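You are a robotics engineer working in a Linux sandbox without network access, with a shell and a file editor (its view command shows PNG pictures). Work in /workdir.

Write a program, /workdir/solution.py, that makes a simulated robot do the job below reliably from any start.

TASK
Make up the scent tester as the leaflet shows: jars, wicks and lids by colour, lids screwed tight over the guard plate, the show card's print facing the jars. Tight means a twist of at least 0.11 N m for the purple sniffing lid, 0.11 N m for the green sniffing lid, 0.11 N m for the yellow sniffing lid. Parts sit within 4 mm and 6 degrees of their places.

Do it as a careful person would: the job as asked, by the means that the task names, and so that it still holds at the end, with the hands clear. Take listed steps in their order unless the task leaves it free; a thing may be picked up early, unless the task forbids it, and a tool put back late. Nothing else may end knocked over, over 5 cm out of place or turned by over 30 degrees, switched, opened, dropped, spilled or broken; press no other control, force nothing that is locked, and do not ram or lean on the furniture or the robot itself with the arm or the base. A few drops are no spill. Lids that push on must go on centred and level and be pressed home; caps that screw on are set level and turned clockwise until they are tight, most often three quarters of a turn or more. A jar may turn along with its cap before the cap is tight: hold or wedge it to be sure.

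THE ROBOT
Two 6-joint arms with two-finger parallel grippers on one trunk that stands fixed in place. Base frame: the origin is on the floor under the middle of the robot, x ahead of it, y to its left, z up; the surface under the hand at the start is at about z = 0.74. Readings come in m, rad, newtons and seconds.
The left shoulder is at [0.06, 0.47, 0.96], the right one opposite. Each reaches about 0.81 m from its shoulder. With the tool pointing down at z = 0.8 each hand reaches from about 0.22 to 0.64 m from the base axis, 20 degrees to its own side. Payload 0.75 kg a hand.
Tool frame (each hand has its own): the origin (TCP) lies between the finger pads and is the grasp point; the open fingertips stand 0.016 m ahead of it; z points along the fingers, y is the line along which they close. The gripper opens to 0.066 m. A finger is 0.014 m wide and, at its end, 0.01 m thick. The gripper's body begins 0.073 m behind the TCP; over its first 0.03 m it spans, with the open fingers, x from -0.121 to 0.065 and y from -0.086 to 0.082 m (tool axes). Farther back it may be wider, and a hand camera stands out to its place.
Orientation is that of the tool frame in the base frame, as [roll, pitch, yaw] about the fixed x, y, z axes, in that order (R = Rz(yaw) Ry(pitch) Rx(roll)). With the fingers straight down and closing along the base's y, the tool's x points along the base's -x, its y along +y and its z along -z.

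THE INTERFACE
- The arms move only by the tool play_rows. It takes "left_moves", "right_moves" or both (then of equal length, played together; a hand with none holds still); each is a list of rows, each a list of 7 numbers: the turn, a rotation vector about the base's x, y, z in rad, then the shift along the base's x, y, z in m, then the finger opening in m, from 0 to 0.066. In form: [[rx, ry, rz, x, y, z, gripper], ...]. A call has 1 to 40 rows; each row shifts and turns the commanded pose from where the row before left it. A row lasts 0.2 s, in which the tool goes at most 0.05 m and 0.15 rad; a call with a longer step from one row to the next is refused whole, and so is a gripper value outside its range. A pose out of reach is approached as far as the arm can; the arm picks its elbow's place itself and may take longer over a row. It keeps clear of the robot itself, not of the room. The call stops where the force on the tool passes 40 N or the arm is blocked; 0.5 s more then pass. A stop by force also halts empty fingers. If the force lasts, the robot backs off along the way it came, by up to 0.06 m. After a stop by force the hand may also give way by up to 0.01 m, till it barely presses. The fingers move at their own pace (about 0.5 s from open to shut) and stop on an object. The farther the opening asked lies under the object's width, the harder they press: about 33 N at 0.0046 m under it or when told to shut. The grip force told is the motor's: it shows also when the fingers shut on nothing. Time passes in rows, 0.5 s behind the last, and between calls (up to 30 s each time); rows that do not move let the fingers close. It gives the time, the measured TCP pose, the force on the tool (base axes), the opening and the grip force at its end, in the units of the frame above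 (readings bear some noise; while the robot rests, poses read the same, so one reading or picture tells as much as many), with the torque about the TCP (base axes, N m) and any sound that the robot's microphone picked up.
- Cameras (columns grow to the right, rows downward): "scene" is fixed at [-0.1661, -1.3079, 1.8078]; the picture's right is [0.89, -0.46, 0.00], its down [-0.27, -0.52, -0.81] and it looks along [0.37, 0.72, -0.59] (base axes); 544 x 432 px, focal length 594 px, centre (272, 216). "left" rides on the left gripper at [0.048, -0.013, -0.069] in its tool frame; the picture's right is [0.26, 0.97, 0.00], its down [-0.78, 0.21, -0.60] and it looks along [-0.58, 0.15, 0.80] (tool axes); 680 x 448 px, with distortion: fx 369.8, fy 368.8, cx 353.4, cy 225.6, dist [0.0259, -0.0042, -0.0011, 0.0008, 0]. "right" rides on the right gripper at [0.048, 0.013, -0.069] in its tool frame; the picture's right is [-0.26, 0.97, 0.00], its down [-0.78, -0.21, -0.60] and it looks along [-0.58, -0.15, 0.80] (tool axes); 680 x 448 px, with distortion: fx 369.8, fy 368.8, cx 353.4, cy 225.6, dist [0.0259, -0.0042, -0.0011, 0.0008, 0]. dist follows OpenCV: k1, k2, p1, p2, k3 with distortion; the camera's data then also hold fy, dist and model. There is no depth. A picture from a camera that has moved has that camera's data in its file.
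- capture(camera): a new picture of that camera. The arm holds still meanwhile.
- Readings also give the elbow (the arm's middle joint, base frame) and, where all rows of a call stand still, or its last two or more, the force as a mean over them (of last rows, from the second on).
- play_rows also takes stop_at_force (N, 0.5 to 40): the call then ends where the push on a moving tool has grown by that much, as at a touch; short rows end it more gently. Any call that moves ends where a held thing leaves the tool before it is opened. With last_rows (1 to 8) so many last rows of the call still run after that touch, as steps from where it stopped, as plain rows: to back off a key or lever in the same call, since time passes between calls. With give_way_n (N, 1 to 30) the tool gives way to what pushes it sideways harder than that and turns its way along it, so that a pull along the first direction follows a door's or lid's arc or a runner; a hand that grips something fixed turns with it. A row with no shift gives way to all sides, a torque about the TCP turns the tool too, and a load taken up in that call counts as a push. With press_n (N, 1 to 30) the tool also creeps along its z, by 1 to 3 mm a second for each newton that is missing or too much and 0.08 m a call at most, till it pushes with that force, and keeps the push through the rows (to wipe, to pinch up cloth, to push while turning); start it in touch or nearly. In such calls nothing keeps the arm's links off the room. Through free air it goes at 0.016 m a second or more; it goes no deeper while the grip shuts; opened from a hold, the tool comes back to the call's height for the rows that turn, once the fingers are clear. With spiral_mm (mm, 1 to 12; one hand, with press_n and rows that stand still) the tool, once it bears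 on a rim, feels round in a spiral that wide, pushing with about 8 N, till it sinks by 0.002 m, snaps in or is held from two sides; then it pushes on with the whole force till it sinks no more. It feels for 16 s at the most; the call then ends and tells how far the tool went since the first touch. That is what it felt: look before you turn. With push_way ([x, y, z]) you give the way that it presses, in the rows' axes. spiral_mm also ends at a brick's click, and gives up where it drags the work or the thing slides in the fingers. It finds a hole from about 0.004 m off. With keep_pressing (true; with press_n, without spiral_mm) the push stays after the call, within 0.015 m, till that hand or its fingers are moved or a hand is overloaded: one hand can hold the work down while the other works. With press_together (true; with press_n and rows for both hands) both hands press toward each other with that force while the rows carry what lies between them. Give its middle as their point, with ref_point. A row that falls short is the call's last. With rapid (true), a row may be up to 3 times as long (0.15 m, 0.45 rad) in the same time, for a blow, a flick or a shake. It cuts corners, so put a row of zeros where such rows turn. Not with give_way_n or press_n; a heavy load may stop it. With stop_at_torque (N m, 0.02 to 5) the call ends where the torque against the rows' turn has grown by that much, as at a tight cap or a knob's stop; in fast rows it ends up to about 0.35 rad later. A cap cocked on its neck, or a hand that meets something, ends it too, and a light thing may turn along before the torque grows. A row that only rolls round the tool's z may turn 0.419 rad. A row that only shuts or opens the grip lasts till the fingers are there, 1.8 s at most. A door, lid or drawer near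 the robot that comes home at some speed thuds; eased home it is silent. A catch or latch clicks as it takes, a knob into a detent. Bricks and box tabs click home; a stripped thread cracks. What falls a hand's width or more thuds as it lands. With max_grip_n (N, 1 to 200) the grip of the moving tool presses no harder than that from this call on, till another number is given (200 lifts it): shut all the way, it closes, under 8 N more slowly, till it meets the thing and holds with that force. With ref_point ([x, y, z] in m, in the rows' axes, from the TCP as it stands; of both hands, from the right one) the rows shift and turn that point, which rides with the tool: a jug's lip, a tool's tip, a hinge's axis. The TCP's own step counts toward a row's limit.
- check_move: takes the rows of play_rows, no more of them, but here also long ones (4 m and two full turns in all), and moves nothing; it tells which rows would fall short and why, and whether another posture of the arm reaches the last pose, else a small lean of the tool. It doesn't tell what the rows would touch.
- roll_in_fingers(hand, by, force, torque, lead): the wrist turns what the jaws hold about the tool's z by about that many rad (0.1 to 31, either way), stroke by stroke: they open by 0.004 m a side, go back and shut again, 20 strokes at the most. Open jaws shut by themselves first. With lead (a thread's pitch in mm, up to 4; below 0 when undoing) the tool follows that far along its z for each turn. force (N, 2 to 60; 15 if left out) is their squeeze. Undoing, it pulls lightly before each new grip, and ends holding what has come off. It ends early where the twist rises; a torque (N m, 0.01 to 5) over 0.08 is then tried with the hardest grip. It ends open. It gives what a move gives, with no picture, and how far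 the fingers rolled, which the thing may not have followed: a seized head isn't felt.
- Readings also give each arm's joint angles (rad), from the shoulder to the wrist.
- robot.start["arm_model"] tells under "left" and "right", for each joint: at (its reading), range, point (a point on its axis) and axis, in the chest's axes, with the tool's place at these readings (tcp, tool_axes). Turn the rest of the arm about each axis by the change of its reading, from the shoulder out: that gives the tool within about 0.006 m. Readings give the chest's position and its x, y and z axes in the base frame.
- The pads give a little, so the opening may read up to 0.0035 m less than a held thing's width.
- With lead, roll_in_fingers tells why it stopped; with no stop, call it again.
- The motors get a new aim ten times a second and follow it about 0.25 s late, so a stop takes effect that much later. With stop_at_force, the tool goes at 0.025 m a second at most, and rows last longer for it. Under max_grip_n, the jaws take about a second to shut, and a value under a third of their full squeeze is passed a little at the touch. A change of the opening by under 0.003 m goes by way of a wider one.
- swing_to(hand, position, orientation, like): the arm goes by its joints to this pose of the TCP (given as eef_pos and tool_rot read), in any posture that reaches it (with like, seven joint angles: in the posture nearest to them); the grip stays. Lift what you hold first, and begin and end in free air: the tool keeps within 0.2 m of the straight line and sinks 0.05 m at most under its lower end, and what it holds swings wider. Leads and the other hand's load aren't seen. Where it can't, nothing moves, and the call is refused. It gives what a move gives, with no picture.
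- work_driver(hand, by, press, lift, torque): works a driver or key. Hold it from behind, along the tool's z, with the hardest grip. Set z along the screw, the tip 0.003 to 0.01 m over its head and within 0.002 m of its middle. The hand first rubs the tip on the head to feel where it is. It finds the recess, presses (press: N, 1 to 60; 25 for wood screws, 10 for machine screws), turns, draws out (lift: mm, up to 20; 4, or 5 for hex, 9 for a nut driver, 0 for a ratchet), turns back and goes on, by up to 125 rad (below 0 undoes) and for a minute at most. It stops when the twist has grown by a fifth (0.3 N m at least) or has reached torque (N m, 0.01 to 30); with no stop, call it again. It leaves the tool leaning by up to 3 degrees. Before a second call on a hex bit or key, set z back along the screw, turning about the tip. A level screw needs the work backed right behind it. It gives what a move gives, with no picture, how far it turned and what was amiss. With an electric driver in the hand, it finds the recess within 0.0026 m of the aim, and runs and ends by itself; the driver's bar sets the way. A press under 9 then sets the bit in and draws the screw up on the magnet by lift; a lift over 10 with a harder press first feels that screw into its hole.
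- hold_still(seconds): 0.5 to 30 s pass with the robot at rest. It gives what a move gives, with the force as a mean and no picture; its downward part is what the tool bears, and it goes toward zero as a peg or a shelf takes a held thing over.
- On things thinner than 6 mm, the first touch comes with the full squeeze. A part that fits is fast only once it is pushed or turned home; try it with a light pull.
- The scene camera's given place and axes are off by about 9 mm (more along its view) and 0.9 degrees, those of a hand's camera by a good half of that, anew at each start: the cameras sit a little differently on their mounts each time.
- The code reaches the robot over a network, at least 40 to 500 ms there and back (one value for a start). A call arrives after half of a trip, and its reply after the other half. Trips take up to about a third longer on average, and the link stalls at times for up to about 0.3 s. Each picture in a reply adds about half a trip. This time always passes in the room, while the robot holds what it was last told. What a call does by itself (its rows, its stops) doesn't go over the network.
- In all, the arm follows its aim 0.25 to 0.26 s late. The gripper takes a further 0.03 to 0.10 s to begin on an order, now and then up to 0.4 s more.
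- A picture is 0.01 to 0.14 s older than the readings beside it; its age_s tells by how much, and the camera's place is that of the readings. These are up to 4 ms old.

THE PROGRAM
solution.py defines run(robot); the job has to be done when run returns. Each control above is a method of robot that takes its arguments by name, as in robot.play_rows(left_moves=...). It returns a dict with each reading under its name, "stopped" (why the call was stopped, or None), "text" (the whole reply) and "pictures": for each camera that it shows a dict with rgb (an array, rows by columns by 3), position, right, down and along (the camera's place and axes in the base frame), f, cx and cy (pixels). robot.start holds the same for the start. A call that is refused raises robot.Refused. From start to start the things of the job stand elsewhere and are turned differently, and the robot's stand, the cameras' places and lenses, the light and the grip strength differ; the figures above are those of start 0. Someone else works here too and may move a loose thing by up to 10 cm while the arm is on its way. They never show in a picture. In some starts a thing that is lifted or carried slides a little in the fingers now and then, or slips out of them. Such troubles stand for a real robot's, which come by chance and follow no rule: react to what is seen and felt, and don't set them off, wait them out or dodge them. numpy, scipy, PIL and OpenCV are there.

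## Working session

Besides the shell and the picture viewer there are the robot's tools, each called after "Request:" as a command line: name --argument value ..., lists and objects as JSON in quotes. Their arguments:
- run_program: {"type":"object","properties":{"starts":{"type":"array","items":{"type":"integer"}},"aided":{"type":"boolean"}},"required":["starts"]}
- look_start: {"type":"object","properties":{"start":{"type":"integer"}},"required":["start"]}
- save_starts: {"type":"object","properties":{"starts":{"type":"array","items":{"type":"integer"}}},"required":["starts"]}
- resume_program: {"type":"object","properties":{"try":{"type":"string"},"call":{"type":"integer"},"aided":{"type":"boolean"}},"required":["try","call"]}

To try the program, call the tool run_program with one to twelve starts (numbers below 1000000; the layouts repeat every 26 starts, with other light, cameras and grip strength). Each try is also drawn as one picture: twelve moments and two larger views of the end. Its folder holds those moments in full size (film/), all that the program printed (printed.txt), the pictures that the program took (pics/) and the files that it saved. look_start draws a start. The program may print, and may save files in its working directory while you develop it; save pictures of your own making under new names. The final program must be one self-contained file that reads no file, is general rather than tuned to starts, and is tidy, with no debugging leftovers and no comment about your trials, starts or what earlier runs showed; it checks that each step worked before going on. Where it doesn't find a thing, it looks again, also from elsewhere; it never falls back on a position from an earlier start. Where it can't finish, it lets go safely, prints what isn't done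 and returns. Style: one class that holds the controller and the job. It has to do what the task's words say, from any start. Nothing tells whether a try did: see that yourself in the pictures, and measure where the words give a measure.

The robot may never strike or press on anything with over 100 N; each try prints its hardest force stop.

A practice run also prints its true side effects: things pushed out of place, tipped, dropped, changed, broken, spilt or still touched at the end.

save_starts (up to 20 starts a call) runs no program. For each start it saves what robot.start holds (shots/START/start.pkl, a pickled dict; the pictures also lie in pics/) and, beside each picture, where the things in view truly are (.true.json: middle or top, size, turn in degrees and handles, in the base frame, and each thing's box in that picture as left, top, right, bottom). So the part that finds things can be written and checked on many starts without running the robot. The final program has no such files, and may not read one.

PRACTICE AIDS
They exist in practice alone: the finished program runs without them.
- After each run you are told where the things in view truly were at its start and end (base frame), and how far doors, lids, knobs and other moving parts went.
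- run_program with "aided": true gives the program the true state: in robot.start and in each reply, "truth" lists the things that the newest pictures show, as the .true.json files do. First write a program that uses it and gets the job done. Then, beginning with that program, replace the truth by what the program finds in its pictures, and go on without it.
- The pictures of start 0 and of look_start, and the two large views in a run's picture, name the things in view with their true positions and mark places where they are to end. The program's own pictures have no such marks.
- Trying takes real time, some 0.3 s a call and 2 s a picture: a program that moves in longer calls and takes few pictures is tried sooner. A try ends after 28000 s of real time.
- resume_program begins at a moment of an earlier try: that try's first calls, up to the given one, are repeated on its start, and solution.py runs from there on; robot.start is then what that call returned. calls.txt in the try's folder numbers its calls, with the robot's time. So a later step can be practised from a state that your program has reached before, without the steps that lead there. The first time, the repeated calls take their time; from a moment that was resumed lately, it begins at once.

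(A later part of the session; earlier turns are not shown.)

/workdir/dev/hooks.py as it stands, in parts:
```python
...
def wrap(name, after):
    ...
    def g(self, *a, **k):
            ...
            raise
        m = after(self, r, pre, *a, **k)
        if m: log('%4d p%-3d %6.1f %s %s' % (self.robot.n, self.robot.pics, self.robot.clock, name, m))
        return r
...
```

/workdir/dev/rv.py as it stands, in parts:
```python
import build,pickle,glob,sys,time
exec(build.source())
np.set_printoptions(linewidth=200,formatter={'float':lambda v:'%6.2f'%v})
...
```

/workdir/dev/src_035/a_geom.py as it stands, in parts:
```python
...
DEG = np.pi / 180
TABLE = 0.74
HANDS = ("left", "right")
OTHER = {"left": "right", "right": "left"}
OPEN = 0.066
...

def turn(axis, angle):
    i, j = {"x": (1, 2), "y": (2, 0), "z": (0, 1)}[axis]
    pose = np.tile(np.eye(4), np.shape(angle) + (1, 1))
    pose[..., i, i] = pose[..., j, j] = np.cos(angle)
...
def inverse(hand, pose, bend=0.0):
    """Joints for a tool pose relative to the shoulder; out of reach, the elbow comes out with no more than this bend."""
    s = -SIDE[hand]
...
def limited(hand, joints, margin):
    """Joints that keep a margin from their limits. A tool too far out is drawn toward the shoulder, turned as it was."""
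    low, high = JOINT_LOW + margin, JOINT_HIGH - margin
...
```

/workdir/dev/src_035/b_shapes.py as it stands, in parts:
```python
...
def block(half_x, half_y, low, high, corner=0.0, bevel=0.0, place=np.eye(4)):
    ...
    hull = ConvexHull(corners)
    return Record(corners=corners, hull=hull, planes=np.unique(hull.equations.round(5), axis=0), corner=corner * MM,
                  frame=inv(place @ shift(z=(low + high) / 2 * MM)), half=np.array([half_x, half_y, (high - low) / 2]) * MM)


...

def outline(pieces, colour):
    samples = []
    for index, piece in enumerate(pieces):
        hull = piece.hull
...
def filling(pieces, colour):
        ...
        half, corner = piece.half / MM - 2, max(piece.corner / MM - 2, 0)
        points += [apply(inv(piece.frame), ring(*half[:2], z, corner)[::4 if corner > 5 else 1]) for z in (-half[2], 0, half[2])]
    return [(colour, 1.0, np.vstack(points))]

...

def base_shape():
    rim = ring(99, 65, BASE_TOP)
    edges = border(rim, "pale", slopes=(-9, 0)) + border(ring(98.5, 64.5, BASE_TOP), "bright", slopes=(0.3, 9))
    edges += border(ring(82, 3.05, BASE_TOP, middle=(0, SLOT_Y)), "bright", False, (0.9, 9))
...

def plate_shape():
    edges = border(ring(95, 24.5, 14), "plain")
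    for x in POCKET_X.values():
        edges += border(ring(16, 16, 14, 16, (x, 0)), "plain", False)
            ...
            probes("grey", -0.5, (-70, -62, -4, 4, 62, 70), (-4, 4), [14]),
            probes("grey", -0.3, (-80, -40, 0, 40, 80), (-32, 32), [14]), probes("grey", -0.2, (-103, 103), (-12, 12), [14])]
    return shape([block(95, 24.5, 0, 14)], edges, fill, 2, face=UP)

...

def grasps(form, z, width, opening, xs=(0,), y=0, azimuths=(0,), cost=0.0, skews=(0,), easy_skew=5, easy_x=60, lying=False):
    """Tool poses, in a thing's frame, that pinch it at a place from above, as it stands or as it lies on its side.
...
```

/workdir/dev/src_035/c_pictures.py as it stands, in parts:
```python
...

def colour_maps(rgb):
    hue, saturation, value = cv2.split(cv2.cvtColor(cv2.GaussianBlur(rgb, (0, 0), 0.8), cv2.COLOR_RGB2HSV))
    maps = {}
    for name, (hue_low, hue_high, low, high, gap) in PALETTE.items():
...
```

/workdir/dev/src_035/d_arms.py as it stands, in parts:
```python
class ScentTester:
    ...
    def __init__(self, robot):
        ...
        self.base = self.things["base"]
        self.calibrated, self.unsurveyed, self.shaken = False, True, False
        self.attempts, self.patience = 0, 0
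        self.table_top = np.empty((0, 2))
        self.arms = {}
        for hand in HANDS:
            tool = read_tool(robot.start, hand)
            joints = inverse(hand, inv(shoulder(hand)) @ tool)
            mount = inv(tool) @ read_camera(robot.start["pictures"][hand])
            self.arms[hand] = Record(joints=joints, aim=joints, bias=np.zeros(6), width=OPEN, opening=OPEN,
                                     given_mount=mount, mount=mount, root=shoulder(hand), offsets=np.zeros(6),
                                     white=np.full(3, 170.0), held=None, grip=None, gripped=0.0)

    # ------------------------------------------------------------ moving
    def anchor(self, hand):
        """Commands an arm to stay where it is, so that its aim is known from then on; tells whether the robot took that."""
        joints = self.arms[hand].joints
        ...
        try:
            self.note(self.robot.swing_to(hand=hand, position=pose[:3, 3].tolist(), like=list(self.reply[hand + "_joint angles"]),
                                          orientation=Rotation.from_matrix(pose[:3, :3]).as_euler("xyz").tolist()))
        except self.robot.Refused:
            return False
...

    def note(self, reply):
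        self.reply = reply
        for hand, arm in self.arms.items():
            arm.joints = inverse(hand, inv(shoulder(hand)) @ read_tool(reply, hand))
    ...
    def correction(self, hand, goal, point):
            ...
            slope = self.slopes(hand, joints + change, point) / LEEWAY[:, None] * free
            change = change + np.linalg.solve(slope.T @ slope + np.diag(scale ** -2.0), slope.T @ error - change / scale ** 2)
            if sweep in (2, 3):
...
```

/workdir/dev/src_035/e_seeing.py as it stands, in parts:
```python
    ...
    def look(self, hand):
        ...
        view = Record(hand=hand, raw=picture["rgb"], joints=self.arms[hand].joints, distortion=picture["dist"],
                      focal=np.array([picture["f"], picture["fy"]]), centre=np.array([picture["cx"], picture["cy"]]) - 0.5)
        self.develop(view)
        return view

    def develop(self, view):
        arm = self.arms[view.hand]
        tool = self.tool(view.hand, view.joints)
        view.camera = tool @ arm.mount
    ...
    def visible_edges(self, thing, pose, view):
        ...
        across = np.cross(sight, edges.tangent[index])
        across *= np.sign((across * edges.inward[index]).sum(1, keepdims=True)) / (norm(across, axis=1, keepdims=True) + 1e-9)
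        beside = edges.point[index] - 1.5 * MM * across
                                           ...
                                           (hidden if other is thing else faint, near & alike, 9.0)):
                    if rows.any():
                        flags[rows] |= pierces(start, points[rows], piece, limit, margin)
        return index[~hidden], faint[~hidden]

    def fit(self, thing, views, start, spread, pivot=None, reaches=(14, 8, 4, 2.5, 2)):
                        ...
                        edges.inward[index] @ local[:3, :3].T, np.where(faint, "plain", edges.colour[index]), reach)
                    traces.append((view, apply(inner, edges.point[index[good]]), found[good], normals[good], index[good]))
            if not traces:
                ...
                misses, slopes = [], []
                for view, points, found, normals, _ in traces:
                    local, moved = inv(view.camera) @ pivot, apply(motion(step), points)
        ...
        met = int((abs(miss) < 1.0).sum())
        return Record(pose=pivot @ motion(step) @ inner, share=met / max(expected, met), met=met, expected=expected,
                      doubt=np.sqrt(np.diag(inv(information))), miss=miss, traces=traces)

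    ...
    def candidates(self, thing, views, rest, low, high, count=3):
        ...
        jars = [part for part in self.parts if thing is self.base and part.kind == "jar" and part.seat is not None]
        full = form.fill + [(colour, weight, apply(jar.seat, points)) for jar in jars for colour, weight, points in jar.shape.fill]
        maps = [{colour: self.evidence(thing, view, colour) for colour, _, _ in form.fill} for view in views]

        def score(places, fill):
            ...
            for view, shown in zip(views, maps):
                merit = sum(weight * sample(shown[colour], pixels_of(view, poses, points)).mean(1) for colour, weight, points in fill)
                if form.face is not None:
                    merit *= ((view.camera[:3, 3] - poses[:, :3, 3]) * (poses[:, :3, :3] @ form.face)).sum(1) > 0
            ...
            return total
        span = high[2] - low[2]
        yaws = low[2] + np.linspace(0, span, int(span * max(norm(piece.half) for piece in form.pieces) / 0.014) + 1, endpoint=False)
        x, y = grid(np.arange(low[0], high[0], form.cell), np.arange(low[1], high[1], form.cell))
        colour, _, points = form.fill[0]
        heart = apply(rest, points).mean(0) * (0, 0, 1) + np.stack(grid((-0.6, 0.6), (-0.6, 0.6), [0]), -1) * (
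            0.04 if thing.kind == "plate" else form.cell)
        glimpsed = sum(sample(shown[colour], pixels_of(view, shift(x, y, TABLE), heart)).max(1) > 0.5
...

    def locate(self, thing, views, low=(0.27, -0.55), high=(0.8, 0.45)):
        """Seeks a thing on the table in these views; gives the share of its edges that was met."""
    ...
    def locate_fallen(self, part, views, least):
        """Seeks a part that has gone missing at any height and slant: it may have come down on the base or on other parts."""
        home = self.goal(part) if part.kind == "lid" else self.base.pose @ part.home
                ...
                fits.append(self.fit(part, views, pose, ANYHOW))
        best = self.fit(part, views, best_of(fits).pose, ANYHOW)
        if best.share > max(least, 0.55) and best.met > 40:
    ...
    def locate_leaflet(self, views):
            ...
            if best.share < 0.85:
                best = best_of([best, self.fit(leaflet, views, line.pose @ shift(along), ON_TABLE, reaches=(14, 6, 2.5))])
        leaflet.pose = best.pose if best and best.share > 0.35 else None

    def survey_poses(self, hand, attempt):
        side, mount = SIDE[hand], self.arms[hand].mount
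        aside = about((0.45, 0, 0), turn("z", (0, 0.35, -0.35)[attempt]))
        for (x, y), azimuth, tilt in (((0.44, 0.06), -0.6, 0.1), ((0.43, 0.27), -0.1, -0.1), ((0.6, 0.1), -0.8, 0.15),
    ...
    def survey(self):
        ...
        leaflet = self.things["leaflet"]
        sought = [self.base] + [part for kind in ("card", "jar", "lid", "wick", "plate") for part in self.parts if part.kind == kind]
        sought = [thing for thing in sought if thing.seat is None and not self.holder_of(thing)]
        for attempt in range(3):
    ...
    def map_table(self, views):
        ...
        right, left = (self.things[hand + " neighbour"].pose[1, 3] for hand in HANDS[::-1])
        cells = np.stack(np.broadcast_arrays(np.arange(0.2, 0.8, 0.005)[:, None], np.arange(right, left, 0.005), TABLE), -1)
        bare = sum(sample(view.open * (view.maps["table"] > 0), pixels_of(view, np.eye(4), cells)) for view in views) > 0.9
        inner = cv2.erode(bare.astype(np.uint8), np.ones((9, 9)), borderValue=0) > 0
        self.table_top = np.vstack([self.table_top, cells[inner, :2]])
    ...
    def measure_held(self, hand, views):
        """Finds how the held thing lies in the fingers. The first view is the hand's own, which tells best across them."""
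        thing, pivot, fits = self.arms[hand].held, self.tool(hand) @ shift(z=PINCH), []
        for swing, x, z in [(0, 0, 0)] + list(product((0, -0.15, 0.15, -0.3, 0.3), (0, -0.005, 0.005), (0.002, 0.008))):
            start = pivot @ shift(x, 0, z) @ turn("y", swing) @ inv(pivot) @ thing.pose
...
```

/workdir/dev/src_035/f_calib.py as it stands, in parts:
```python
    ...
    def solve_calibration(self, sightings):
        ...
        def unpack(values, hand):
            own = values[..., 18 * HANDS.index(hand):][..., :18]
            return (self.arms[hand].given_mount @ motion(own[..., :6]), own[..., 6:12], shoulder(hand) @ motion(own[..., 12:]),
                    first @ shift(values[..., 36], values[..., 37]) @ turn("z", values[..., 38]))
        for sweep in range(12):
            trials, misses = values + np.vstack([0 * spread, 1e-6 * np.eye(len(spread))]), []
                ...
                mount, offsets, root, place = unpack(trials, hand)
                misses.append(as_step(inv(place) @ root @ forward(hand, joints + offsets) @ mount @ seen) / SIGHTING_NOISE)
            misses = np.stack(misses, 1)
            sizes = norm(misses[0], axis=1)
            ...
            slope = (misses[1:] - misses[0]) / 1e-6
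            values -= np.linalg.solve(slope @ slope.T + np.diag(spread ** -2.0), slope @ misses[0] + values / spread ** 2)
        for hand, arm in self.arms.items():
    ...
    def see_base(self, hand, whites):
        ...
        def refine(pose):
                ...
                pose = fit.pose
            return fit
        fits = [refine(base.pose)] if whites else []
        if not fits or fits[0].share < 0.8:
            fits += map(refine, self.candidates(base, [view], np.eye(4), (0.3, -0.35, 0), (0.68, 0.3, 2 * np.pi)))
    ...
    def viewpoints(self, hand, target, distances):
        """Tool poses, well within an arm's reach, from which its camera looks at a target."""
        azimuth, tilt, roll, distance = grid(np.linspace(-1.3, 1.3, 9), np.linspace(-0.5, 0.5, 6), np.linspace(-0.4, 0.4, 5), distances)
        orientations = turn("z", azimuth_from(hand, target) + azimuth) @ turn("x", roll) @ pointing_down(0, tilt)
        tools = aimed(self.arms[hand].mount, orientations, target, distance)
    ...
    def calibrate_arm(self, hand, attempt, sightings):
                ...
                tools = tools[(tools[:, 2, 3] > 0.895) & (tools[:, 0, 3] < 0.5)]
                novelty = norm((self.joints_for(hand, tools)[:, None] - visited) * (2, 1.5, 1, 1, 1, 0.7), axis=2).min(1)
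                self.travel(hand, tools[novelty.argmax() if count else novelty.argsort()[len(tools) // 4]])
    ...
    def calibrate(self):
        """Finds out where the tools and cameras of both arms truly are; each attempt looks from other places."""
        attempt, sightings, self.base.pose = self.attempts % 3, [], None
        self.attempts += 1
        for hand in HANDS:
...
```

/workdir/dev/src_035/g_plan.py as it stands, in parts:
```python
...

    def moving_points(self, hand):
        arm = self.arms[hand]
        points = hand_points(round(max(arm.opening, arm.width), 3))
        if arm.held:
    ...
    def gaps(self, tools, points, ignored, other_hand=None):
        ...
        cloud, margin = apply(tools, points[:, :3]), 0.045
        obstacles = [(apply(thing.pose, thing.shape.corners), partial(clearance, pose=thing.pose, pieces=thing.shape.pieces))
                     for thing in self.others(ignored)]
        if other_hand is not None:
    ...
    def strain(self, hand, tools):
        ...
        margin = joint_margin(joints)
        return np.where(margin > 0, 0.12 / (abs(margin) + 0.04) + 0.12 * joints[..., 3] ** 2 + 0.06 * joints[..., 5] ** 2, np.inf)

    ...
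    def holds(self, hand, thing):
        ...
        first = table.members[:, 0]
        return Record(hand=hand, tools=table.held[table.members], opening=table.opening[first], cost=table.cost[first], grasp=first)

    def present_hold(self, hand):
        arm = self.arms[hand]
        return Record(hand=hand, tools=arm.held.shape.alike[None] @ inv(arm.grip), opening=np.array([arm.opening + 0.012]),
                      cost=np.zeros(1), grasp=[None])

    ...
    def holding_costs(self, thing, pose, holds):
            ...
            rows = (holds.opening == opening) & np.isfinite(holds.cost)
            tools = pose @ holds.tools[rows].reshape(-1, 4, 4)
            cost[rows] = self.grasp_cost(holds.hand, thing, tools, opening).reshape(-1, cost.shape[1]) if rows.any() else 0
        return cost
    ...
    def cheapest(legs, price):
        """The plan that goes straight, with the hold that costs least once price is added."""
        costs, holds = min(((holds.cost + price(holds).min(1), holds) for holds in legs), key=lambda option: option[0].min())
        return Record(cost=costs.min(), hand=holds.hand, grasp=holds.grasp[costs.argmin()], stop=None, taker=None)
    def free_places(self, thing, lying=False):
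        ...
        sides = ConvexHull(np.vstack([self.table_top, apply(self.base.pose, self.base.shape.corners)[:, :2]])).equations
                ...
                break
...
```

```bash
cd /workdir/dev; cat > t_x.py <<'E'
from ed import *
A,B,C,D,S,F,G,H='a_geom.py b_shapes.py c_pictures.py d_arms.py e_seeing.py f_calib.py g_plan.py h_handle.py'.split()
sub(A,'''TABLE = 0.74
''','''TABLE = 0.74
WORK_AREA = ((0.27, -0.55), (0.8, 0.45))    # the least and the greatest x and y at which things are sought
''')
sub(A,'''def turn(axis, angle):
''','''def turn(axis, angle):
    """Rotation about an axis given by its letter."""
''')
sub(A,'''    """Joints for a tool pose relative to the shoulder; out of reach, the elbow comes out with no more than this bend."""''',
'''    """Joints for a tool pose relative to the shoulder; out of reach, the elbow keeps this bend."""''')
sub(A,'''    """Joints that keep a margin from their limits. A tool too far out is drawn toward the shoulder, turned as it was."""''',
'''    """Joints that keep a margin from their limits. A tool too far out is drawn in, turned as it was."""''')
sub(B,'''    return Record(corners=corners, hull=hull, planes=np.unique(hull.equations.round(5), axis=0), corner=corner * MM,
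                  frame=inv(place @ shift(z=(low + high) / 2 * MM)), half=np.array([half_x, half_y, (high - low) / 2]) * MM)''',
'''    return Record(corners=corners, hull=hull, planes=np.unique(hull.equations.round(5), axis=0), corner=corner * MM,
                  frame=inv(place @ shift(z=(low + high) / 2 * MM)),
                  half=np.array([half_x, half_y, (high - low) / 2]) * MM)''')
sub(B,'''def outline(pieces, colour):
''','''def outline(pieces, colour):
    """Edges of convex pieces; each shows while it lies on its piece's silhouette."""
''')
sub(B,'''        points += [apply(inv(piece.frame), ring(*half[:2], z, corner)[::4 if corner > 5 else 1]) for z in (-half[2], 0, half[2])]''',
'''        points += [apply(inv(piece.frame), ring(*half[:2], z, corner)[::4 if corner > 5 else 1])
                   for z in (-half[2], 0, half[2])]''')
sub(B,'''def base_shape():
''','''def base_shape():
    """A slab with the card's slot toward +y, three pockets, and a coloured label before each pocket."""
''')
sub(B,'''def plate_shape():
''','''def plate_shape():
    """A bar with a hole for each jar's neck."""
''')
sub(B,'''            probes("grey", -0.3, (-80, -40, 0, 40, 80), (-32, 32), [14]), probes("grey", -0.2, (-103, 103), (-12, 12), [14])]''',
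'''            probes("grey", -0.3, (-80, -40, 0, 40, 80), (-32, 32), [14]),
            probes("grey", -0.2, (-103, 103), (-12, 12), [14])]''')
between(B,'def grasps(',None,'''def grasps(form, z, width, opening, xs=(0,), y=0, azimuths=(0,), skews=(0,), lying=False,
           cost=0.0, easy_skew=5, easy_x=60):
    """Tool poses, in a thing's frame, that pinch it at a place from above, as it stands or as it lies on its side.

    Grasps of one family are the same but for the thing's symmetry, or for a skew of the fingers
    that the thing gives in to when it is lifted."""
    copy, x, azimuth, tilt, skew = grid(range(form.symmetry), xs, azimuths, TILTS, skews)
    lift = 3 * abs(np.sin(tilt)) + (opening / 2 - 4) * abs(np.sin(skew * DEG)) * (1 if z < 12 else 0.6 * lying)
    place = form.alike[copy] @ shift(x * MM, y * MM, z * MM) @ turn("y", -np.pi / 2 * lying) @ shift(z=lift * MM)
    hand = pointing_down(azimuth * DEG, tilt) @ shift(z=-PINCH)
    room = clearance(apply(place @ hand, np.vstack(body_corners()) * (1, 0, 1)), np.eye(4), form.pieces).min(1)
    cost = cost + (tilt / 0.55) ** 2 + (x / easy_x) ** 2 + (skew / easy_skew) ** 2
    return dict(pick=place @ turn("x", skew * DEG) @ hand, held=place @ hand,
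                family=np.c_[x, 0 * x + y, 0 * x + z, azimuth, tilt], square=skew == 0,
                cost=np.where(room > 3 * MM, cost, np.inf),
                width=np.full(len(x), width * MM), opening=np.full(len(x), opening * MM))


def grasp_table(form, holds):
    """All grasps of a thing, by columns. members has a row for each family, with its grasps that aren't skewed."""
    sets = [grasps(form, **hold) for hold in holds]
    table = Record(**{key: np.concatenate([one[key] for one in sets]) for key in sets[0]})
    table.family = np.unique(table.family, axis=0, return_inverse=True)[1].ravel()
    squares = np.flatnonzero(table.square)
    table.members = squares[np.argsort(table.family[squares], kind="stable")].reshape(-1, form.symmetry)
    return table


def toppled(radius, height):
    """How a thing of this size lies on its side."""
    return shift(z=radius * MM) @ turn("y", np.pi / 2) @ shift(z=-height / 2 * MM)


def make_thing(name, colour, form, holds=(), home=(0, 0, 0), meets=0, let_go=None, slant=5.5, rests=(np.eye(4),)):
    """What is known of a thing beforehand, and room for what is found out about it.

    home: where a part ends on the base; meets, let_go: its height as it first touches there, and as it is let go;
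    slant: the degrees by which it may sit askew; rests: the ways in which it may lie on the table."""
    let_go = let_go or home[2]
    return Record(
        name=name, kind=name.split()[-1], colour=colour, shape=form, rests=rests, slant=slant * DEG,
        grasps=grasp_table(form, holds) if holds else None,
        home=shift(*np.array(home) * MM), drop=(let_go - home[2]) * MM, guide=(meets - let_go) * MM,
        pose=None,          # where it is
        seat=None,          # its pose on the base, once it rides on that
        origin=None,        # where it was taken from
        missed_at=None,     # where it was expected and not found
        tried=[],           # tool poses with which it couldn't be taken up
        misses=0,           # tries at its place with the present hold
        turned=0.0,         # how far a lid has been screwed on
        tight=False)


def make_things():
    """All things by name; the parts stand in the order of the leaflet."""
    things = [make_thing("base", "pale", base_shape()), make_thing("leaflet", "pale", leaflet_shape()),
              make_thing("holder", "wood", shape([block(90, 30, 0, 6), block(86, 9, 6, 24)])),
              make_thing("trunk", None, shape([block(160, 750, 0, 130)]))]
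    things[-1].pose = shift(z=TABLE)
    things += [make_thing(hand + " neighbour", None, neighbour_shape()) for hand in HANDS]

    holds = [dict(z=29, width=40, opening=54),
             dict(z=52, width=29.4, opening=46, azimuths=range(0, 90, 15), cost=2.5),
             dict(z=27, width=40, opening=62, azimuths=(0, 180), skews=range(-30, 31, 10), lying=True,
                  cost=3.0, easy_skew=15)]
    things += [make_thing(colour + " jar", colour, jar_shape(colour), holds, (x, POCKET_Y, POCKET_FLOOR), BASE_TOP,
                          slant=4, rests=(np.eye(4), toppled(20, JAR_TOP))) for colour, x in POCKET_X.items()]

    holds = [dict(z=37, width=19, opening=36),
             dict(z=24, width=19, opening=27, xs=[-3], azimuths=(0, 180), lying=True, cost=3.0)]
    things += [make_thing(colour + " wick", colour, round_shape(colour, 9.5, 42.4, 1), holds, (x, POCKET_Y, 27.2),
                          RIM, RIM - 27, slant=20, rests=(np.eye(4), toppled(9.5, 42.4)))
               for colour, x in POCKET_X.items()]

    holds = [dict(z=9.5, width=49, opening=64, xs=range(-45, 46, 15)),
             dict(z=9, width=8.5, opening=19, xs=(-66, 0, 66), y=20.2, azimuths=(0, 180), skews=range(-30, 1, 5),
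                  cost=1.0, easy_skew=25)]
    things.append(make_thing("plate", "grey", plate_shape(), holds, (0, POCKET_Y, 45), RIM - 9.6))

    holds = [dict(z=9.5, width=39, opening=54)]
    things += [make_thing(colour + " lid", colour, round_shape(colour, 19.3, 15.8, 0.3), holds,
                          (x, POCKET_Y, THREAD_END), RIM + 1, THREAD_START) for colour, x in POCKET_X.items()]

    holds = [dict(z=91, width=3, opening=24, xs=range(-66, 67, 11), azimuths=(0, 180), skews=range(-12, 13, 3),
                  easy_x=28)]
    things.append(make_thing("card", "teal", card_shape(), holds, (0, SLOT_Y, SLOT_FLOOR), BASE_TOP,
                             rests=[shift(z=CARD_IN_HOLDER * MM)]))
    return {thing.name: thing for thing in things}
''')
sub(C,'''def colour_maps(rgb):
''','''def colour_maps(rgb):
    """A mask for each colour of the palette."""
''')
sub(D,'''        self.calibrated, self.unsurveyed, self.shaken = False, True, False
        self.attempts, self.patience = 0, 0
        self.table_top = np.empty((0, 2))
        self.arms = {}
        for hand in HANDS:
            tool = read_tool(robot.start, hand)
            joints = inverse(hand, inv(shoulder(hand)) @ tool)
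            mount = inv(tool) @ read_camera(robot.start["pictures"][hand])
            self.arms[hand] = Record(joints=joints, aim=joints, bias=np.zeros(6), width=OPEN, opening=OPEN,
                                     given_mount=mount, mount=mount, root=shoulder(hand), offsets=np.zeros(6),
                                     white=np.full(3, 170.0), held=None, grip=None, gripped=0.0)
''','''        self.calibrated, self.calibrations = False, 0
        self.unsurveyed = True              # something may stand where it isn't known to be
        self.shaken = False                 # a hitch has yet to be recovered from
        self.patience = 0                   # the hitches that the present step may still meet
        self.table_top = np.empty((0, 2))   # points at which the table has been seen
        self.arms = {}
        for hand in HANDS:
            tool = read_tool(robot.start, hand)
            joints = inverse(hand, inv(shoulder(hand)) @ tool)
            mount = inv(tool) @ read_camera(robot.start["pictures"][hand])
            self.arms[hand] = Record(
                joints=joints, opening=OPEN, given_mount=mount,                                     # as read
                aim=joints, bias=np.zeros(6), width=OPEN,                                           # as commanded
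                mount=mount, root=shoulder(hand), offsets=np.zeros(6), white=np.full(3, 170.0),     # as calibrated
                held=None, grip=None, gripped=0.0)      # the held thing, its pose in the tool and its width
''')
sub(F,'''attempt, sightings, self.base.pose = self.attempts % 3, [], None
        self.attempts += 1''','''attempt, sightings, self.base.pose = self.calibrations % 3, [], None
        self.calibrations += 1''')
sub(D,'''        """Commands an arm to stay where it is, so that its aim is known from then on; tells whether the robot took that."""''',
'''        """Commands an arm to stay where it is, so that its aim is known; tells whether the robot took that."""''')
sub(D,'''        try:
            self.note(self.robot.swing_to(hand=hand, position=pose[:3, 3].tolist(), like=list(self.reply[hand + "_joint angles"]),
                                          orientation=Rotation.from_matrix(pose[:3, :3]).as_euler("xyz").tolist()))''',
'''        orientation = Rotation.from_matrix(pose[:3, :3]).as_euler("xyz")
        try:
            self.note(self.robot.swing_to(hand=hand, position=pose[:3, 3].tolist(), orientation=orientation.tolist(),
                                          like=list(self.reply[hand + "_joint angles"])))''')
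sub(D,'''    def note(self, reply):
''','''    def note(self, reply):
        """Takes in the readings of a reply."""
''')
sub(D,'''            change = change + np.linalg.solve(slope.T @ slope + np.diag(scale ** -2.0), slope.T @ error - change / scale ** 2)''',
'''            stiffness = slope.T @ slope + np.diag(scale ** -2.0)
            change = change + np.linalg.solve(stiffness, slope.T @ error - change / scale ** 2)''')
sub(S,'''                      focal=np.array([picture["f"], picture["fy"]]), centre=np.array([picture["cx"], picture["cy"]]) - 0.5)''',
'''                      focal=np.array([picture["f"], picture["fy"]]),
                      centre=np.array([picture["cx"], picture["cy"]]) - 0.5)''')
sub(S,'''    def develop(self, view):
''','''    def develop(self, view):
        """Adds to a view its camera's pose, its balanced colours and the mask of what the hands leave open."""
''')
sub(S,'''        across *= np.sign((across * edges.inward[index]).sum(1, keepdims=True)) / (norm(across, axis=1, keepdims=True) + 1e-9)''',
'''        inward = np.sign((across * edges.inward[index]).sum(1, keepdims=True))
        across *= inward / (norm(across, axis=1, keepdims=True) + 1e-9)''')
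sub(S,'''                    traces.append((view, apply(inner, edges.point[index[good]]), found[good], normals[good], index[good]))''',
'''                    traces.append((view, apply(inner, edges.point[index[good]]), found[good], normals[good]))''')
sub(S,'for view, points, found, normals, _ in traces:','for view, points, found, normals in traces:')
sub(S,'''met=met, expected=expected,
                      doubt=np.sqrt(np.diag(inv(information))), miss=miss, traces=traces)''','''met=met, expected=expected)''')
sub(S,'''        full = form.fill + [(colour, weight, apply(jar.seat, points)) for jar in jars for colour, weight, points in jar.shape.fill]''',
'''        full = form.fill + [(colour, weight, apply(jar.seat, points))
                            for jar in jars for colour, weight, points in jar.shape.fill]''')
sub(S,'''                merit = sum(weight * sample(shown[colour], pixels_of(view, poses, points)).mean(1) for colour, weight, points in fill)''',
'''                merit = sum(weight * sample(shown[colour], pixels_of(view, poses, points)).mean(1)
                            for colour, weight, points in fill)''')
sub(S,'''        span = high[2] - low[2]
        yaws = low[2] + np.linspace(0, span, int(span * max(norm(piece.half) for piece in form.pieces) / 0.014) + 1, endpoint=False)''',
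'''
        span, radius = high[2] - low[2], max(norm(piece.half) for piece in form.pieces)
        yaws = low[2] + np.linspace(0, span, int(span * radius / 0.014) + 1, endpoint=False)''')
sub(S,'''        heart = apply(rest, points).mean(0) * (0, 0, 1) + np.stack(grid((-0.6, 0.6), (-0.6, 0.6), [0]), -1) * (
            0.04 if thing.kind == "plate" else form.cell)''',
'''        square = np.stack(grid((-0.6, 0.6), (-0.6, 0.6), [0]), -1) * (0.04 if thing.kind == "plate" else form.cell)
        heart = apply(rest, points).mean(0) * UP + square''')
sub(S,'low=(0.27, -0.55), high=(0.8, 0.45)):','low=WORK_AREA[0], high=WORK_AREA[1]):')
between(S,'''        """Seeks a part that has gone missing''','''        best = self.fit(part, views, best_of(fits).pose, ANYHOW)''',
'''        """Seeks a missing part at any height and slant: it may have come down on the base or on other parts."""
        home = self.goal(part) if part.kind == "lid" else self.base.pose @ part.home
        fits, middle = [self.fit(part, views, home, RELEASED)], self.base.pose[:2, 3]
        for height, (number, rest) in product((0.005, 0.025, 0.05, 0.07), enumerate(part.rests)):
            reach = 0.35 if height < 0.01 else 0.14
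            low, high = (*middle - reach, 0), (*middle + reach, 2 * np.pi / (1 if number else part.shape.symmetry))
            for pose in self.candidates(part, views, shift(z=height) @ rest, low, high, 2):
                fits.append(self.fit(part, views, pose, ANYHOW))
''')
sub(S,'''                best = best_of([best, self.fit(leaflet, views, line.pose @ shift(along), ON_TABLE, reaches=(14, 6, 2.5))])''',
'''                fit = self.fit(leaflet, views, line.pose @ shift(along), ON_TABLE, reaches=(14, 6, 2.5))
                best = best_of([best, fit])''')
sub(S,'''    def survey_poses(self, hand, attempt):
''','''    def survey_poses(self, hand, attempt):
        """Tool poses from which a hand's camera covers its half of the table; each attempt has other ones."""
''')
sub(S,'''        sought = [self.base] + [part for kind in ("card", "jar", "lid", "wick", "plate") for part in self.parts if part.kind == kind]
        sought = [thing for thing in sought if thing.seat is None and not self.holder_of(thing)]''',
'''        sought = [thing for kind in ("base", "card", "jar", "lid", "wick", "plate") for thing in self.things.values()
                  if thing.kind == kind and thing.seat is None and not self.holder_of(thing)]''')
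sub(S,'''        cells = np.stack(np.broadcast_arrays(np.arange(0.2, 0.8, 0.005)[:, None], np.arange(right, left, 0.005), TABLE), -1)
        bare = sum(sample(view.open * (view.maps["table"] > 0), pixels_of(view, np.eye(4), cells)) for view in views) > 0.9
        inner = cv2.erode(bare.astype(np.uint8), np.ones((9, 9)), borderValue=0) > 0''',
'''        cells = shift(np.arange(0.2, 0.8, 0.005)[:, None], np.arange(right, left, 0.005), TABLE)[..., :3, 3]
        bare = sum(sample(view.open * (view.maps["table"] > 0), pixels_of(view, np.eye(4), cells)) for view in views)
        inner = cv2.erode((bare > 0.9).astype(np.uint8), np.ones((9, 9)), borderValue=0) > 0''')
sub(S,'''        for swing, x, z in [(0, 0, 0)] + list(product((0, -0.15, 0.15, -0.3, 0.3), (0, -0.005, 0.005), (0.002, 0.008))):''',
'''        for swing, x, z in [(0, 0, 0), *product((0, -0.15, 0.15, -0.3, 0.3), (0, -0.005, 0.005), (0.002, 0.008))]:''') if 0 else None
sub(S,'''        """Finds how the held thing lies in the fingers. The first view is the hand's own, which tells best across them."""''',
'''        """Finds how the held thing lies in the fingers. The first view, the hand's own, tells best across them."""''')
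sub(F,'''            return (self.arms[hand].given_mount @ motion(own[..., :6]), own[..., 6:12], shoulder(hand) @ motion(own[..., 12:]),
                    first @ shift(values[..., 36], values[..., 37]) @ turn("z", values[..., 38]))
''','''            mount, root = self.arms[hand].given_mount @ motion(own[..., :6]), shoulder(hand) @ motion(own[..., 12:])
            place = first @ shift(values[..., 36], values[..., 37]) @ turn("z", values[..., 38])
            return mount, own[..., 6:12], root, place

''')
sub(F,'''                misses.append(as_step(inv(place) @ root @ forward(hand, joints + offsets) @ mount @ seen) / SIGHTING_NOISE)
            misses = np.stack(misses, 1)''','''                misses.append(as_step(inv(place) @ root @ forward(hand, joints + offsets) @ mount @ seen))
            misses = np.stack(misses, 1) / SIGHTING_NOISE''')
sub(F,'''            values -= np.linalg.solve(slope @ slope.T + np.diag(spread ** -2.0), slope @ misses[0] + values / spread ** 2)''',
'''            information = slope @ slope.T + np.diag(spread ** -2.0)
            values -= np.linalg.solve(information, slope @ misses[0] + values / spread ** 2)''')
sub(F,'''            return fit
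''','''            return fit

''')
sub(F,'''        azimuth, tilt, roll, distance = grid(np.linspace(-1.3, 1.3, 9), np.linspace(-0.5, 0.5, 6), np.linspace(-0.4, 0.4, 5), distances)''',
'''        azimuth, tilt, roll, distance = grid(np.linspace(-1.3, 1.3, 9), np.linspace(-0.5, 0.5, 6),
                                             np.linspace(-0.4, 0.4, 5), distances)''')
sub(F,'''                novelty = norm((self.joints_for(hand, tools)[:, None] - visited) * (2, 1.5, 1, 1, 1, 0.7), axis=2).min(1)''',
'''                changes = self.joints_for(hand, tools)[:, None] - visited
                novelty = norm(changes * (2, 1.5, 1, 1, 1, 0.7), axis=2).min(1)''')
sub(G,'''    def moving_points(self, hand):
''','''    def moving_points(self, hand):
        """Points all over a hand and its load, in the tool's frame, each with the room that it needs."""
''')
sub(G,'''        obstacles = [(apply(thing.pose, thing.shape.corners), partial(clearance, pose=thing.pose, pieces=thing.shape.pieces))
                     for thing in self.others(ignored)]''',
'''        obstacles = [(apply(thing.pose, thing.shape.corners),
                      partial(clearance, pose=thing.pose, pieces=thing.shape.pieces)) for thing in self.others(ignored)]''')
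sub(G,'''        return np.where(margin > 0, 0.12 / (abs(margin) + 0.04) + 0.12 * joints[..., 3] ** 2 + 0.06 * joints[..., 5] ** 2, np.inf)''',
'''        twist = 0.12 * joints[..., 3] ** 2 + 0.06 * joints[..., 5] ** 2
        return np.where(margin > 0, 0.12 / (abs(margin) + 0.04) + twist, np.inf)''')
sub(G,'''        return Record(hand=hand, tools=table.held[table.members], opening=table.opening[first], cost=table.cost[first], grasp=first)''',
'''        return Record(hand=hand, tools=table.held[table.members], opening=table.opening[first],
                      cost=table.cost[first], grasp=first)''')
sub(G,'''        return Record(hand=hand, tools=arm.held.shape.alike[None] @ inv(arm.grip), opening=np.array([arm.opening + 0.012]),
                      cost=np.zeros(1), grasp=[None])''',
'''        return Record(hand=hand, tools=arm.held.shape.alike[None] @ inv(arm.grip),
                      opening=np.array([arm.opening + 0.012]), cost=np.zeros(1), grasp=[None])''')
sub(G,'''            tools = pose @ holds.tools[rows].reshape(-1, 4, 4)
            cost[rows] = self.grasp_cost(holds.hand, thing, tools, opening).reshape(-1, cost.shape[1]) if rows.any() else 0''',
'''            if rows.any():
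                tools = pose @ holds.tools[rows].reshape(-1, 4, 4)
                cost[rows] = self.grasp_cost(holds.hand, thing, tools, opening).reshape(-1, cost.shape[1])''')
sub(G,'''        costs, holds = min(((holds.cost + price(holds).min(1), holds) for holds in legs), key=lambda option: option[0].min())''',
'''        options = [(holds.cost + price(holds).min(1), holds) for holds in legs]
        costs, holds = min(options, key=lambda option: option[0].min())''')
sub(G,'''        beyond = (apply(poses, form.corners[::1 + len(form.corners) // 40])[..., :2] @ sides[:, :2].T + sides[:, 2]).max((1, 2))''',
'''        corners = apply(poses, form.corners[::1 + len(form.corners) // 40])[..., :2]
        beyond = (corners @ sides[:, :2].T + sides[:, 2]).max((1, 2))''')
sub(G,'''            least = least + np.min([(holds.cost + self.strain(holds.hand, stops[:, None, None] @ holds.tools).min(2)).min(1)
                                    for holds in legs], 0)''',
'''            costs = [holds.cost + self.strain(holds.hand, stops[:, None, None] @ holds.tools).min(2) for holds in legs]
            least = least + np.hstack(costs).min(1)''')
sub(G,'''            plan, onward = (self.cheapest(legs, partial(self.holding_costs, thing, stops[stop])) for legs in (firsts, seconds))''',
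'''            price = partial(self.holding_costs, thing, stops[stop])
            plan, onward = self.cheapest(firsts, price), self.cheapest(seconds, price)''')
sub(G,'''            giving, taking = (holds.cost + self.strain(holds.hand, stops[:, None] @ holds.tools[:, 0]) for holds in (giver, taker))''',
'''            giving, taking = (holds.cost + self.strain(holds.hand, stops[:, None] @ holds.tools[:, 0])
                              for holds in (giver, taker))''')
sub(G,'''                    best = Record(cost=cost, hand=giver.hand, grasp=giver.grasp[given], stop=stop, taker=taker.grasp[taken])''',
'''                    best = Record(cost=cost, hand=giver.hand, grasp=giver.grasp[given], stop=stop,
                                  taker=taker.grasp[taken])''')
sub(H,'''and (askew < 5.5 * DEG or part.kind == "wick")''','''and askew < part.slant''')
sub(H,'''    def take_hold(self, hand, thing, grip, width):
''','''    def take_hold(self, hand, thing, grip, width):
        """Notes that a thing rides with a hand from now on."""
''')
sub(H,'''        change = np.linalg.solve(slope.T @ slope + np.diag(JOINT_STRIDE ** -2.0), slope.T @ ((0, 0, 0, x, y, -1.3 * MM) / LEEWAY))''',
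'''        wanted = (0, 0, 0, x, y, -1.3 * MM) / LEEWAY
        change = np.linalg.solve(slope.T @ slope + np.diag(JOINT_STRIDE ** -2.0), slope.T @ wanted)''')
sub(H,'''        self.play(hand, arm.aim + np.minimum(2 * share, 1) * change + np.sqrt(np.sin(np.pi * share).clip(0)) * swings, rest=1)''',
'''        swell = np.sqrt(np.sin(np.pi * share).clip(0))
        self.play(hand, arm.aim + np.minimum(2 * share, 1) * change + swell * swings, rest=1)''')
sub(H,'''        if not all(self.sink(hand, home, thing.guide - depth * MM, thing.guide - least * MM) for depth, least in entries):
            return False''','''        for depth, least in entries:
            if not self.sink(hand, home, thing.guide - depth * MM, thing.guide - least * MM):
                return False''')
sub(H,'''        """Sinks the card from the mouth of its slot to the floor while the other hand looks on; tells whether it got there.''',
'''        """Sinks the card from its slot's mouth to the floor while the other hand looks on; tells whether it got there.''')
sub(H,'''                self.slide(hand, goal @ shift(aside - along, 0, 0.5 * MM) @ inv(goal) @ self.tool(hand), pace=0.005, free=False)''',
'''                draw = goal @ shift(aside - along, 0, 0.5 * MM) @ inv(goal)
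                self.slide(hand, draw @ self.tool(hand), pace=0.005, free=False)''')
sub(H,'''        self.travel(hand, shift(z=thing.guide + 2.5 * HOVER + self.droop(hand)) @ self.goal(thing) @ spin @ inv(arm.grip))''',
'''        height = thing.guide + 2.5 * HOVER + self.droop(hand)
        self.travel(hand, shift(z=height) @ self.goal(thing) @ spin @ inv(arm.grip))''')
sub(H,'''    def grip_lid(self, hand, lid, tool, force):
''','''    def grip_lid(self, hand, lid, tool, force):
        """Shuts the fingers on a lid that sits on its jar."""
''')
sub(H,'''    def retire(self, hand):
''','''    def retire(self, hand):
        """Sets down what a hand still holds, and takes the hand out of the way."""
''')
sub(H,'''        """Repeats a step till finished says so, recovering from so many hitches at most; tells whether it came to that."""''',
'''        """Repeats a step till finished says so, through so many hitches at most; tells whether it came to that."""''')
sub(H,'''except (RuntimeError, ValueError, self.robot.Refused) as hitch:''','except Exception as hitch:')
sub(H,'''    def run(self):
''','''    def run(self):
        """Does the parts in the leaflet's order, and goes on to none before the last one is done."""
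''')
E
python3 t_x.py && awk 'length>120{print FILENAME":"FNR": "$0}' src/*.py
```

```text
(no output)
```

```bash
cd /workdir/dev; python3 - <<'E'
from ed import *
sub('./rv.py','exec(build.source())','''exec(build.source().replace("normals[good]))","normals[good], index[good]))").replace("found, normals in traces","found, normals, _ in traces").replace("met=met, expected=expected)","met=met, expected=expected, miss=miss, traces=traces)"))''')
sub('./hooks.py','''            raise
        m = after''','''            raise
        except Exception as e:
            if not getattr(e, 'seen', 0): log('!! Error', self.robot.n, traceback.format_exc()); e.seen = 1
            raise
        m = after''')
E
cat > t_x.py <<'E'
import glob,pickle,sys,numpy as np,cv2
def env(d):
    src=''.join(open(f).read() for f in sorted(glob.glob('/workdir/dev/%s/[a-z]_*.py'%d)))
    rv=open('/workdir/dev/rv.py').read().split('\n'); g={}; exec('import pickle,glob,sys,time\n'+src+'\n'+'\n'.join(rv[2:]),g); return g
a,b=env('src_035'),env('src')
A,B=a['THINGS'],b['THINGS']; assert list(A)==list(B)
for n in A:
    for k in ('home','drop','guide'): assert np.allclose(getattr(A[n],k),getattr(B[n],k))
    assert np.allclose(np.array(A[n].rests),np.array(B[n].rests))
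    if A[n].grasps:
        for k,v in vars(A[n].grasps).items(): assert np.allclose(v,getattr(B[n].grasps,k)),(n,k)
print('things same')
for run in ('035_start208','035_start211','035_start230'):
    for f in sorted(glob.glob('/workdir/runs/%s/ck_0*.pkl'%run))[1::3]:
        tag=f.split('ck_')[1][:-4]; r=[]
        for g in (a,b):
            j=g['ck'](run,tag); p=next((p for p in j.parts if p.seat is None),None)
            if p is None or p.pose is None: break
            pl=j.plan(p); r.append((p.name,round(pl.cost,6),pl.hand,pl.grasp,pl.taker,None if pl.stop is None else pl.stop.round(6).tolist()))
        if r: assert r[0]==r[1],r; print(r[0][:3],end=' ')
print()
r=[]
for g in (a,b):
    vs=[g['view']('035_start208',p) for p in range(17,25)]; j=vs[0][0]; V=[v[1] for v in vs]
    r.append([(j.locate(j.things[n],V),j.things[n].pose[:3,3].round(6).tolist()) for n in ('card','plate','green wick')])
print(r[0]==r[1],r[0])
E
python3 t_x.py; python3 dry.py all 3 5 2>&1 | tail -8
```

```text
things same
('purple jar', np.float64(3.804687), 'left') ('green jar', np.float64(1.55907), 'right') ('yellow jar', np.float64(1.112538), 'right') ('purple wick', np.float64(2.293953), 'left') ('yellow wick', np.float64(3.803088), 'left') ('yellow wick', np.float64(1.111039), 'right') ('plate', np.float64(0.742215), 'right') ('purple lid', np.float64(0.734926), 'right') ('green lid', np.float64(0.45198), 'right') ('yellow lid', np.float64(0.401146), 'right') ('card', np.float64(0.3124), 'right') ('purple jar', np.float64(2.385597), 'left') ('green jar', np.float64(1.742987), 'left') ('purple wick', np.float64(2.521062), 'left') ('green wick', np.float64(1.455306), 'left') ('plate', np.float64(6.642428), 'right') ('plate', np.float64(0.241562), 'right') ('green lid', np.float64(0.922626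), 'right') ('yellow lid', np.float64(1.389865), 'right') ('card', np.float64(1.274752), 'right') ('purple jar', np.float64(4.546113), 'left') ('green jar', np.float64(0.814515), 'right') ('purple wick', np.float64(3.364268), 'left') ('green wick', np.float64(2.301444), 'left') ('plate', np.float64(9.265169), 'right') ('plate', np.float64(0.264221), 'right') ('green lid', np.float64(0.622617), 'right') ('yellow lid', np.float64(0.865325), 'right') ('card', np.float64(0.761046), 'right') 
True [(np.float64(0.9166666666666666), [0.629445, -0.375439, 0.745516]), (np.float64(0.9876060013046314), [0.624935, -0.120527, 0.738933]), (np.float64(0.9429824561403509), [0.695077, 0.093878, 0.740282])]
3  pj:L23 gj:L23 yj:L15 pw:L30 gw:L38 yw:L23 pp:R15R0 pl:R0 gl:R15 yl:R15 cc:R0x0 34s
5  pj:L52 gj:R45 yj:L30 pw:L7R15 gw:L38 yw:L23 pp:R7R7 pl:R23 gl:R7 yl:R0 cc:R15x0 36s
```

```bash
cd /workdir/dev; python3 build.py hooks.py
```

```text
(no output)
```

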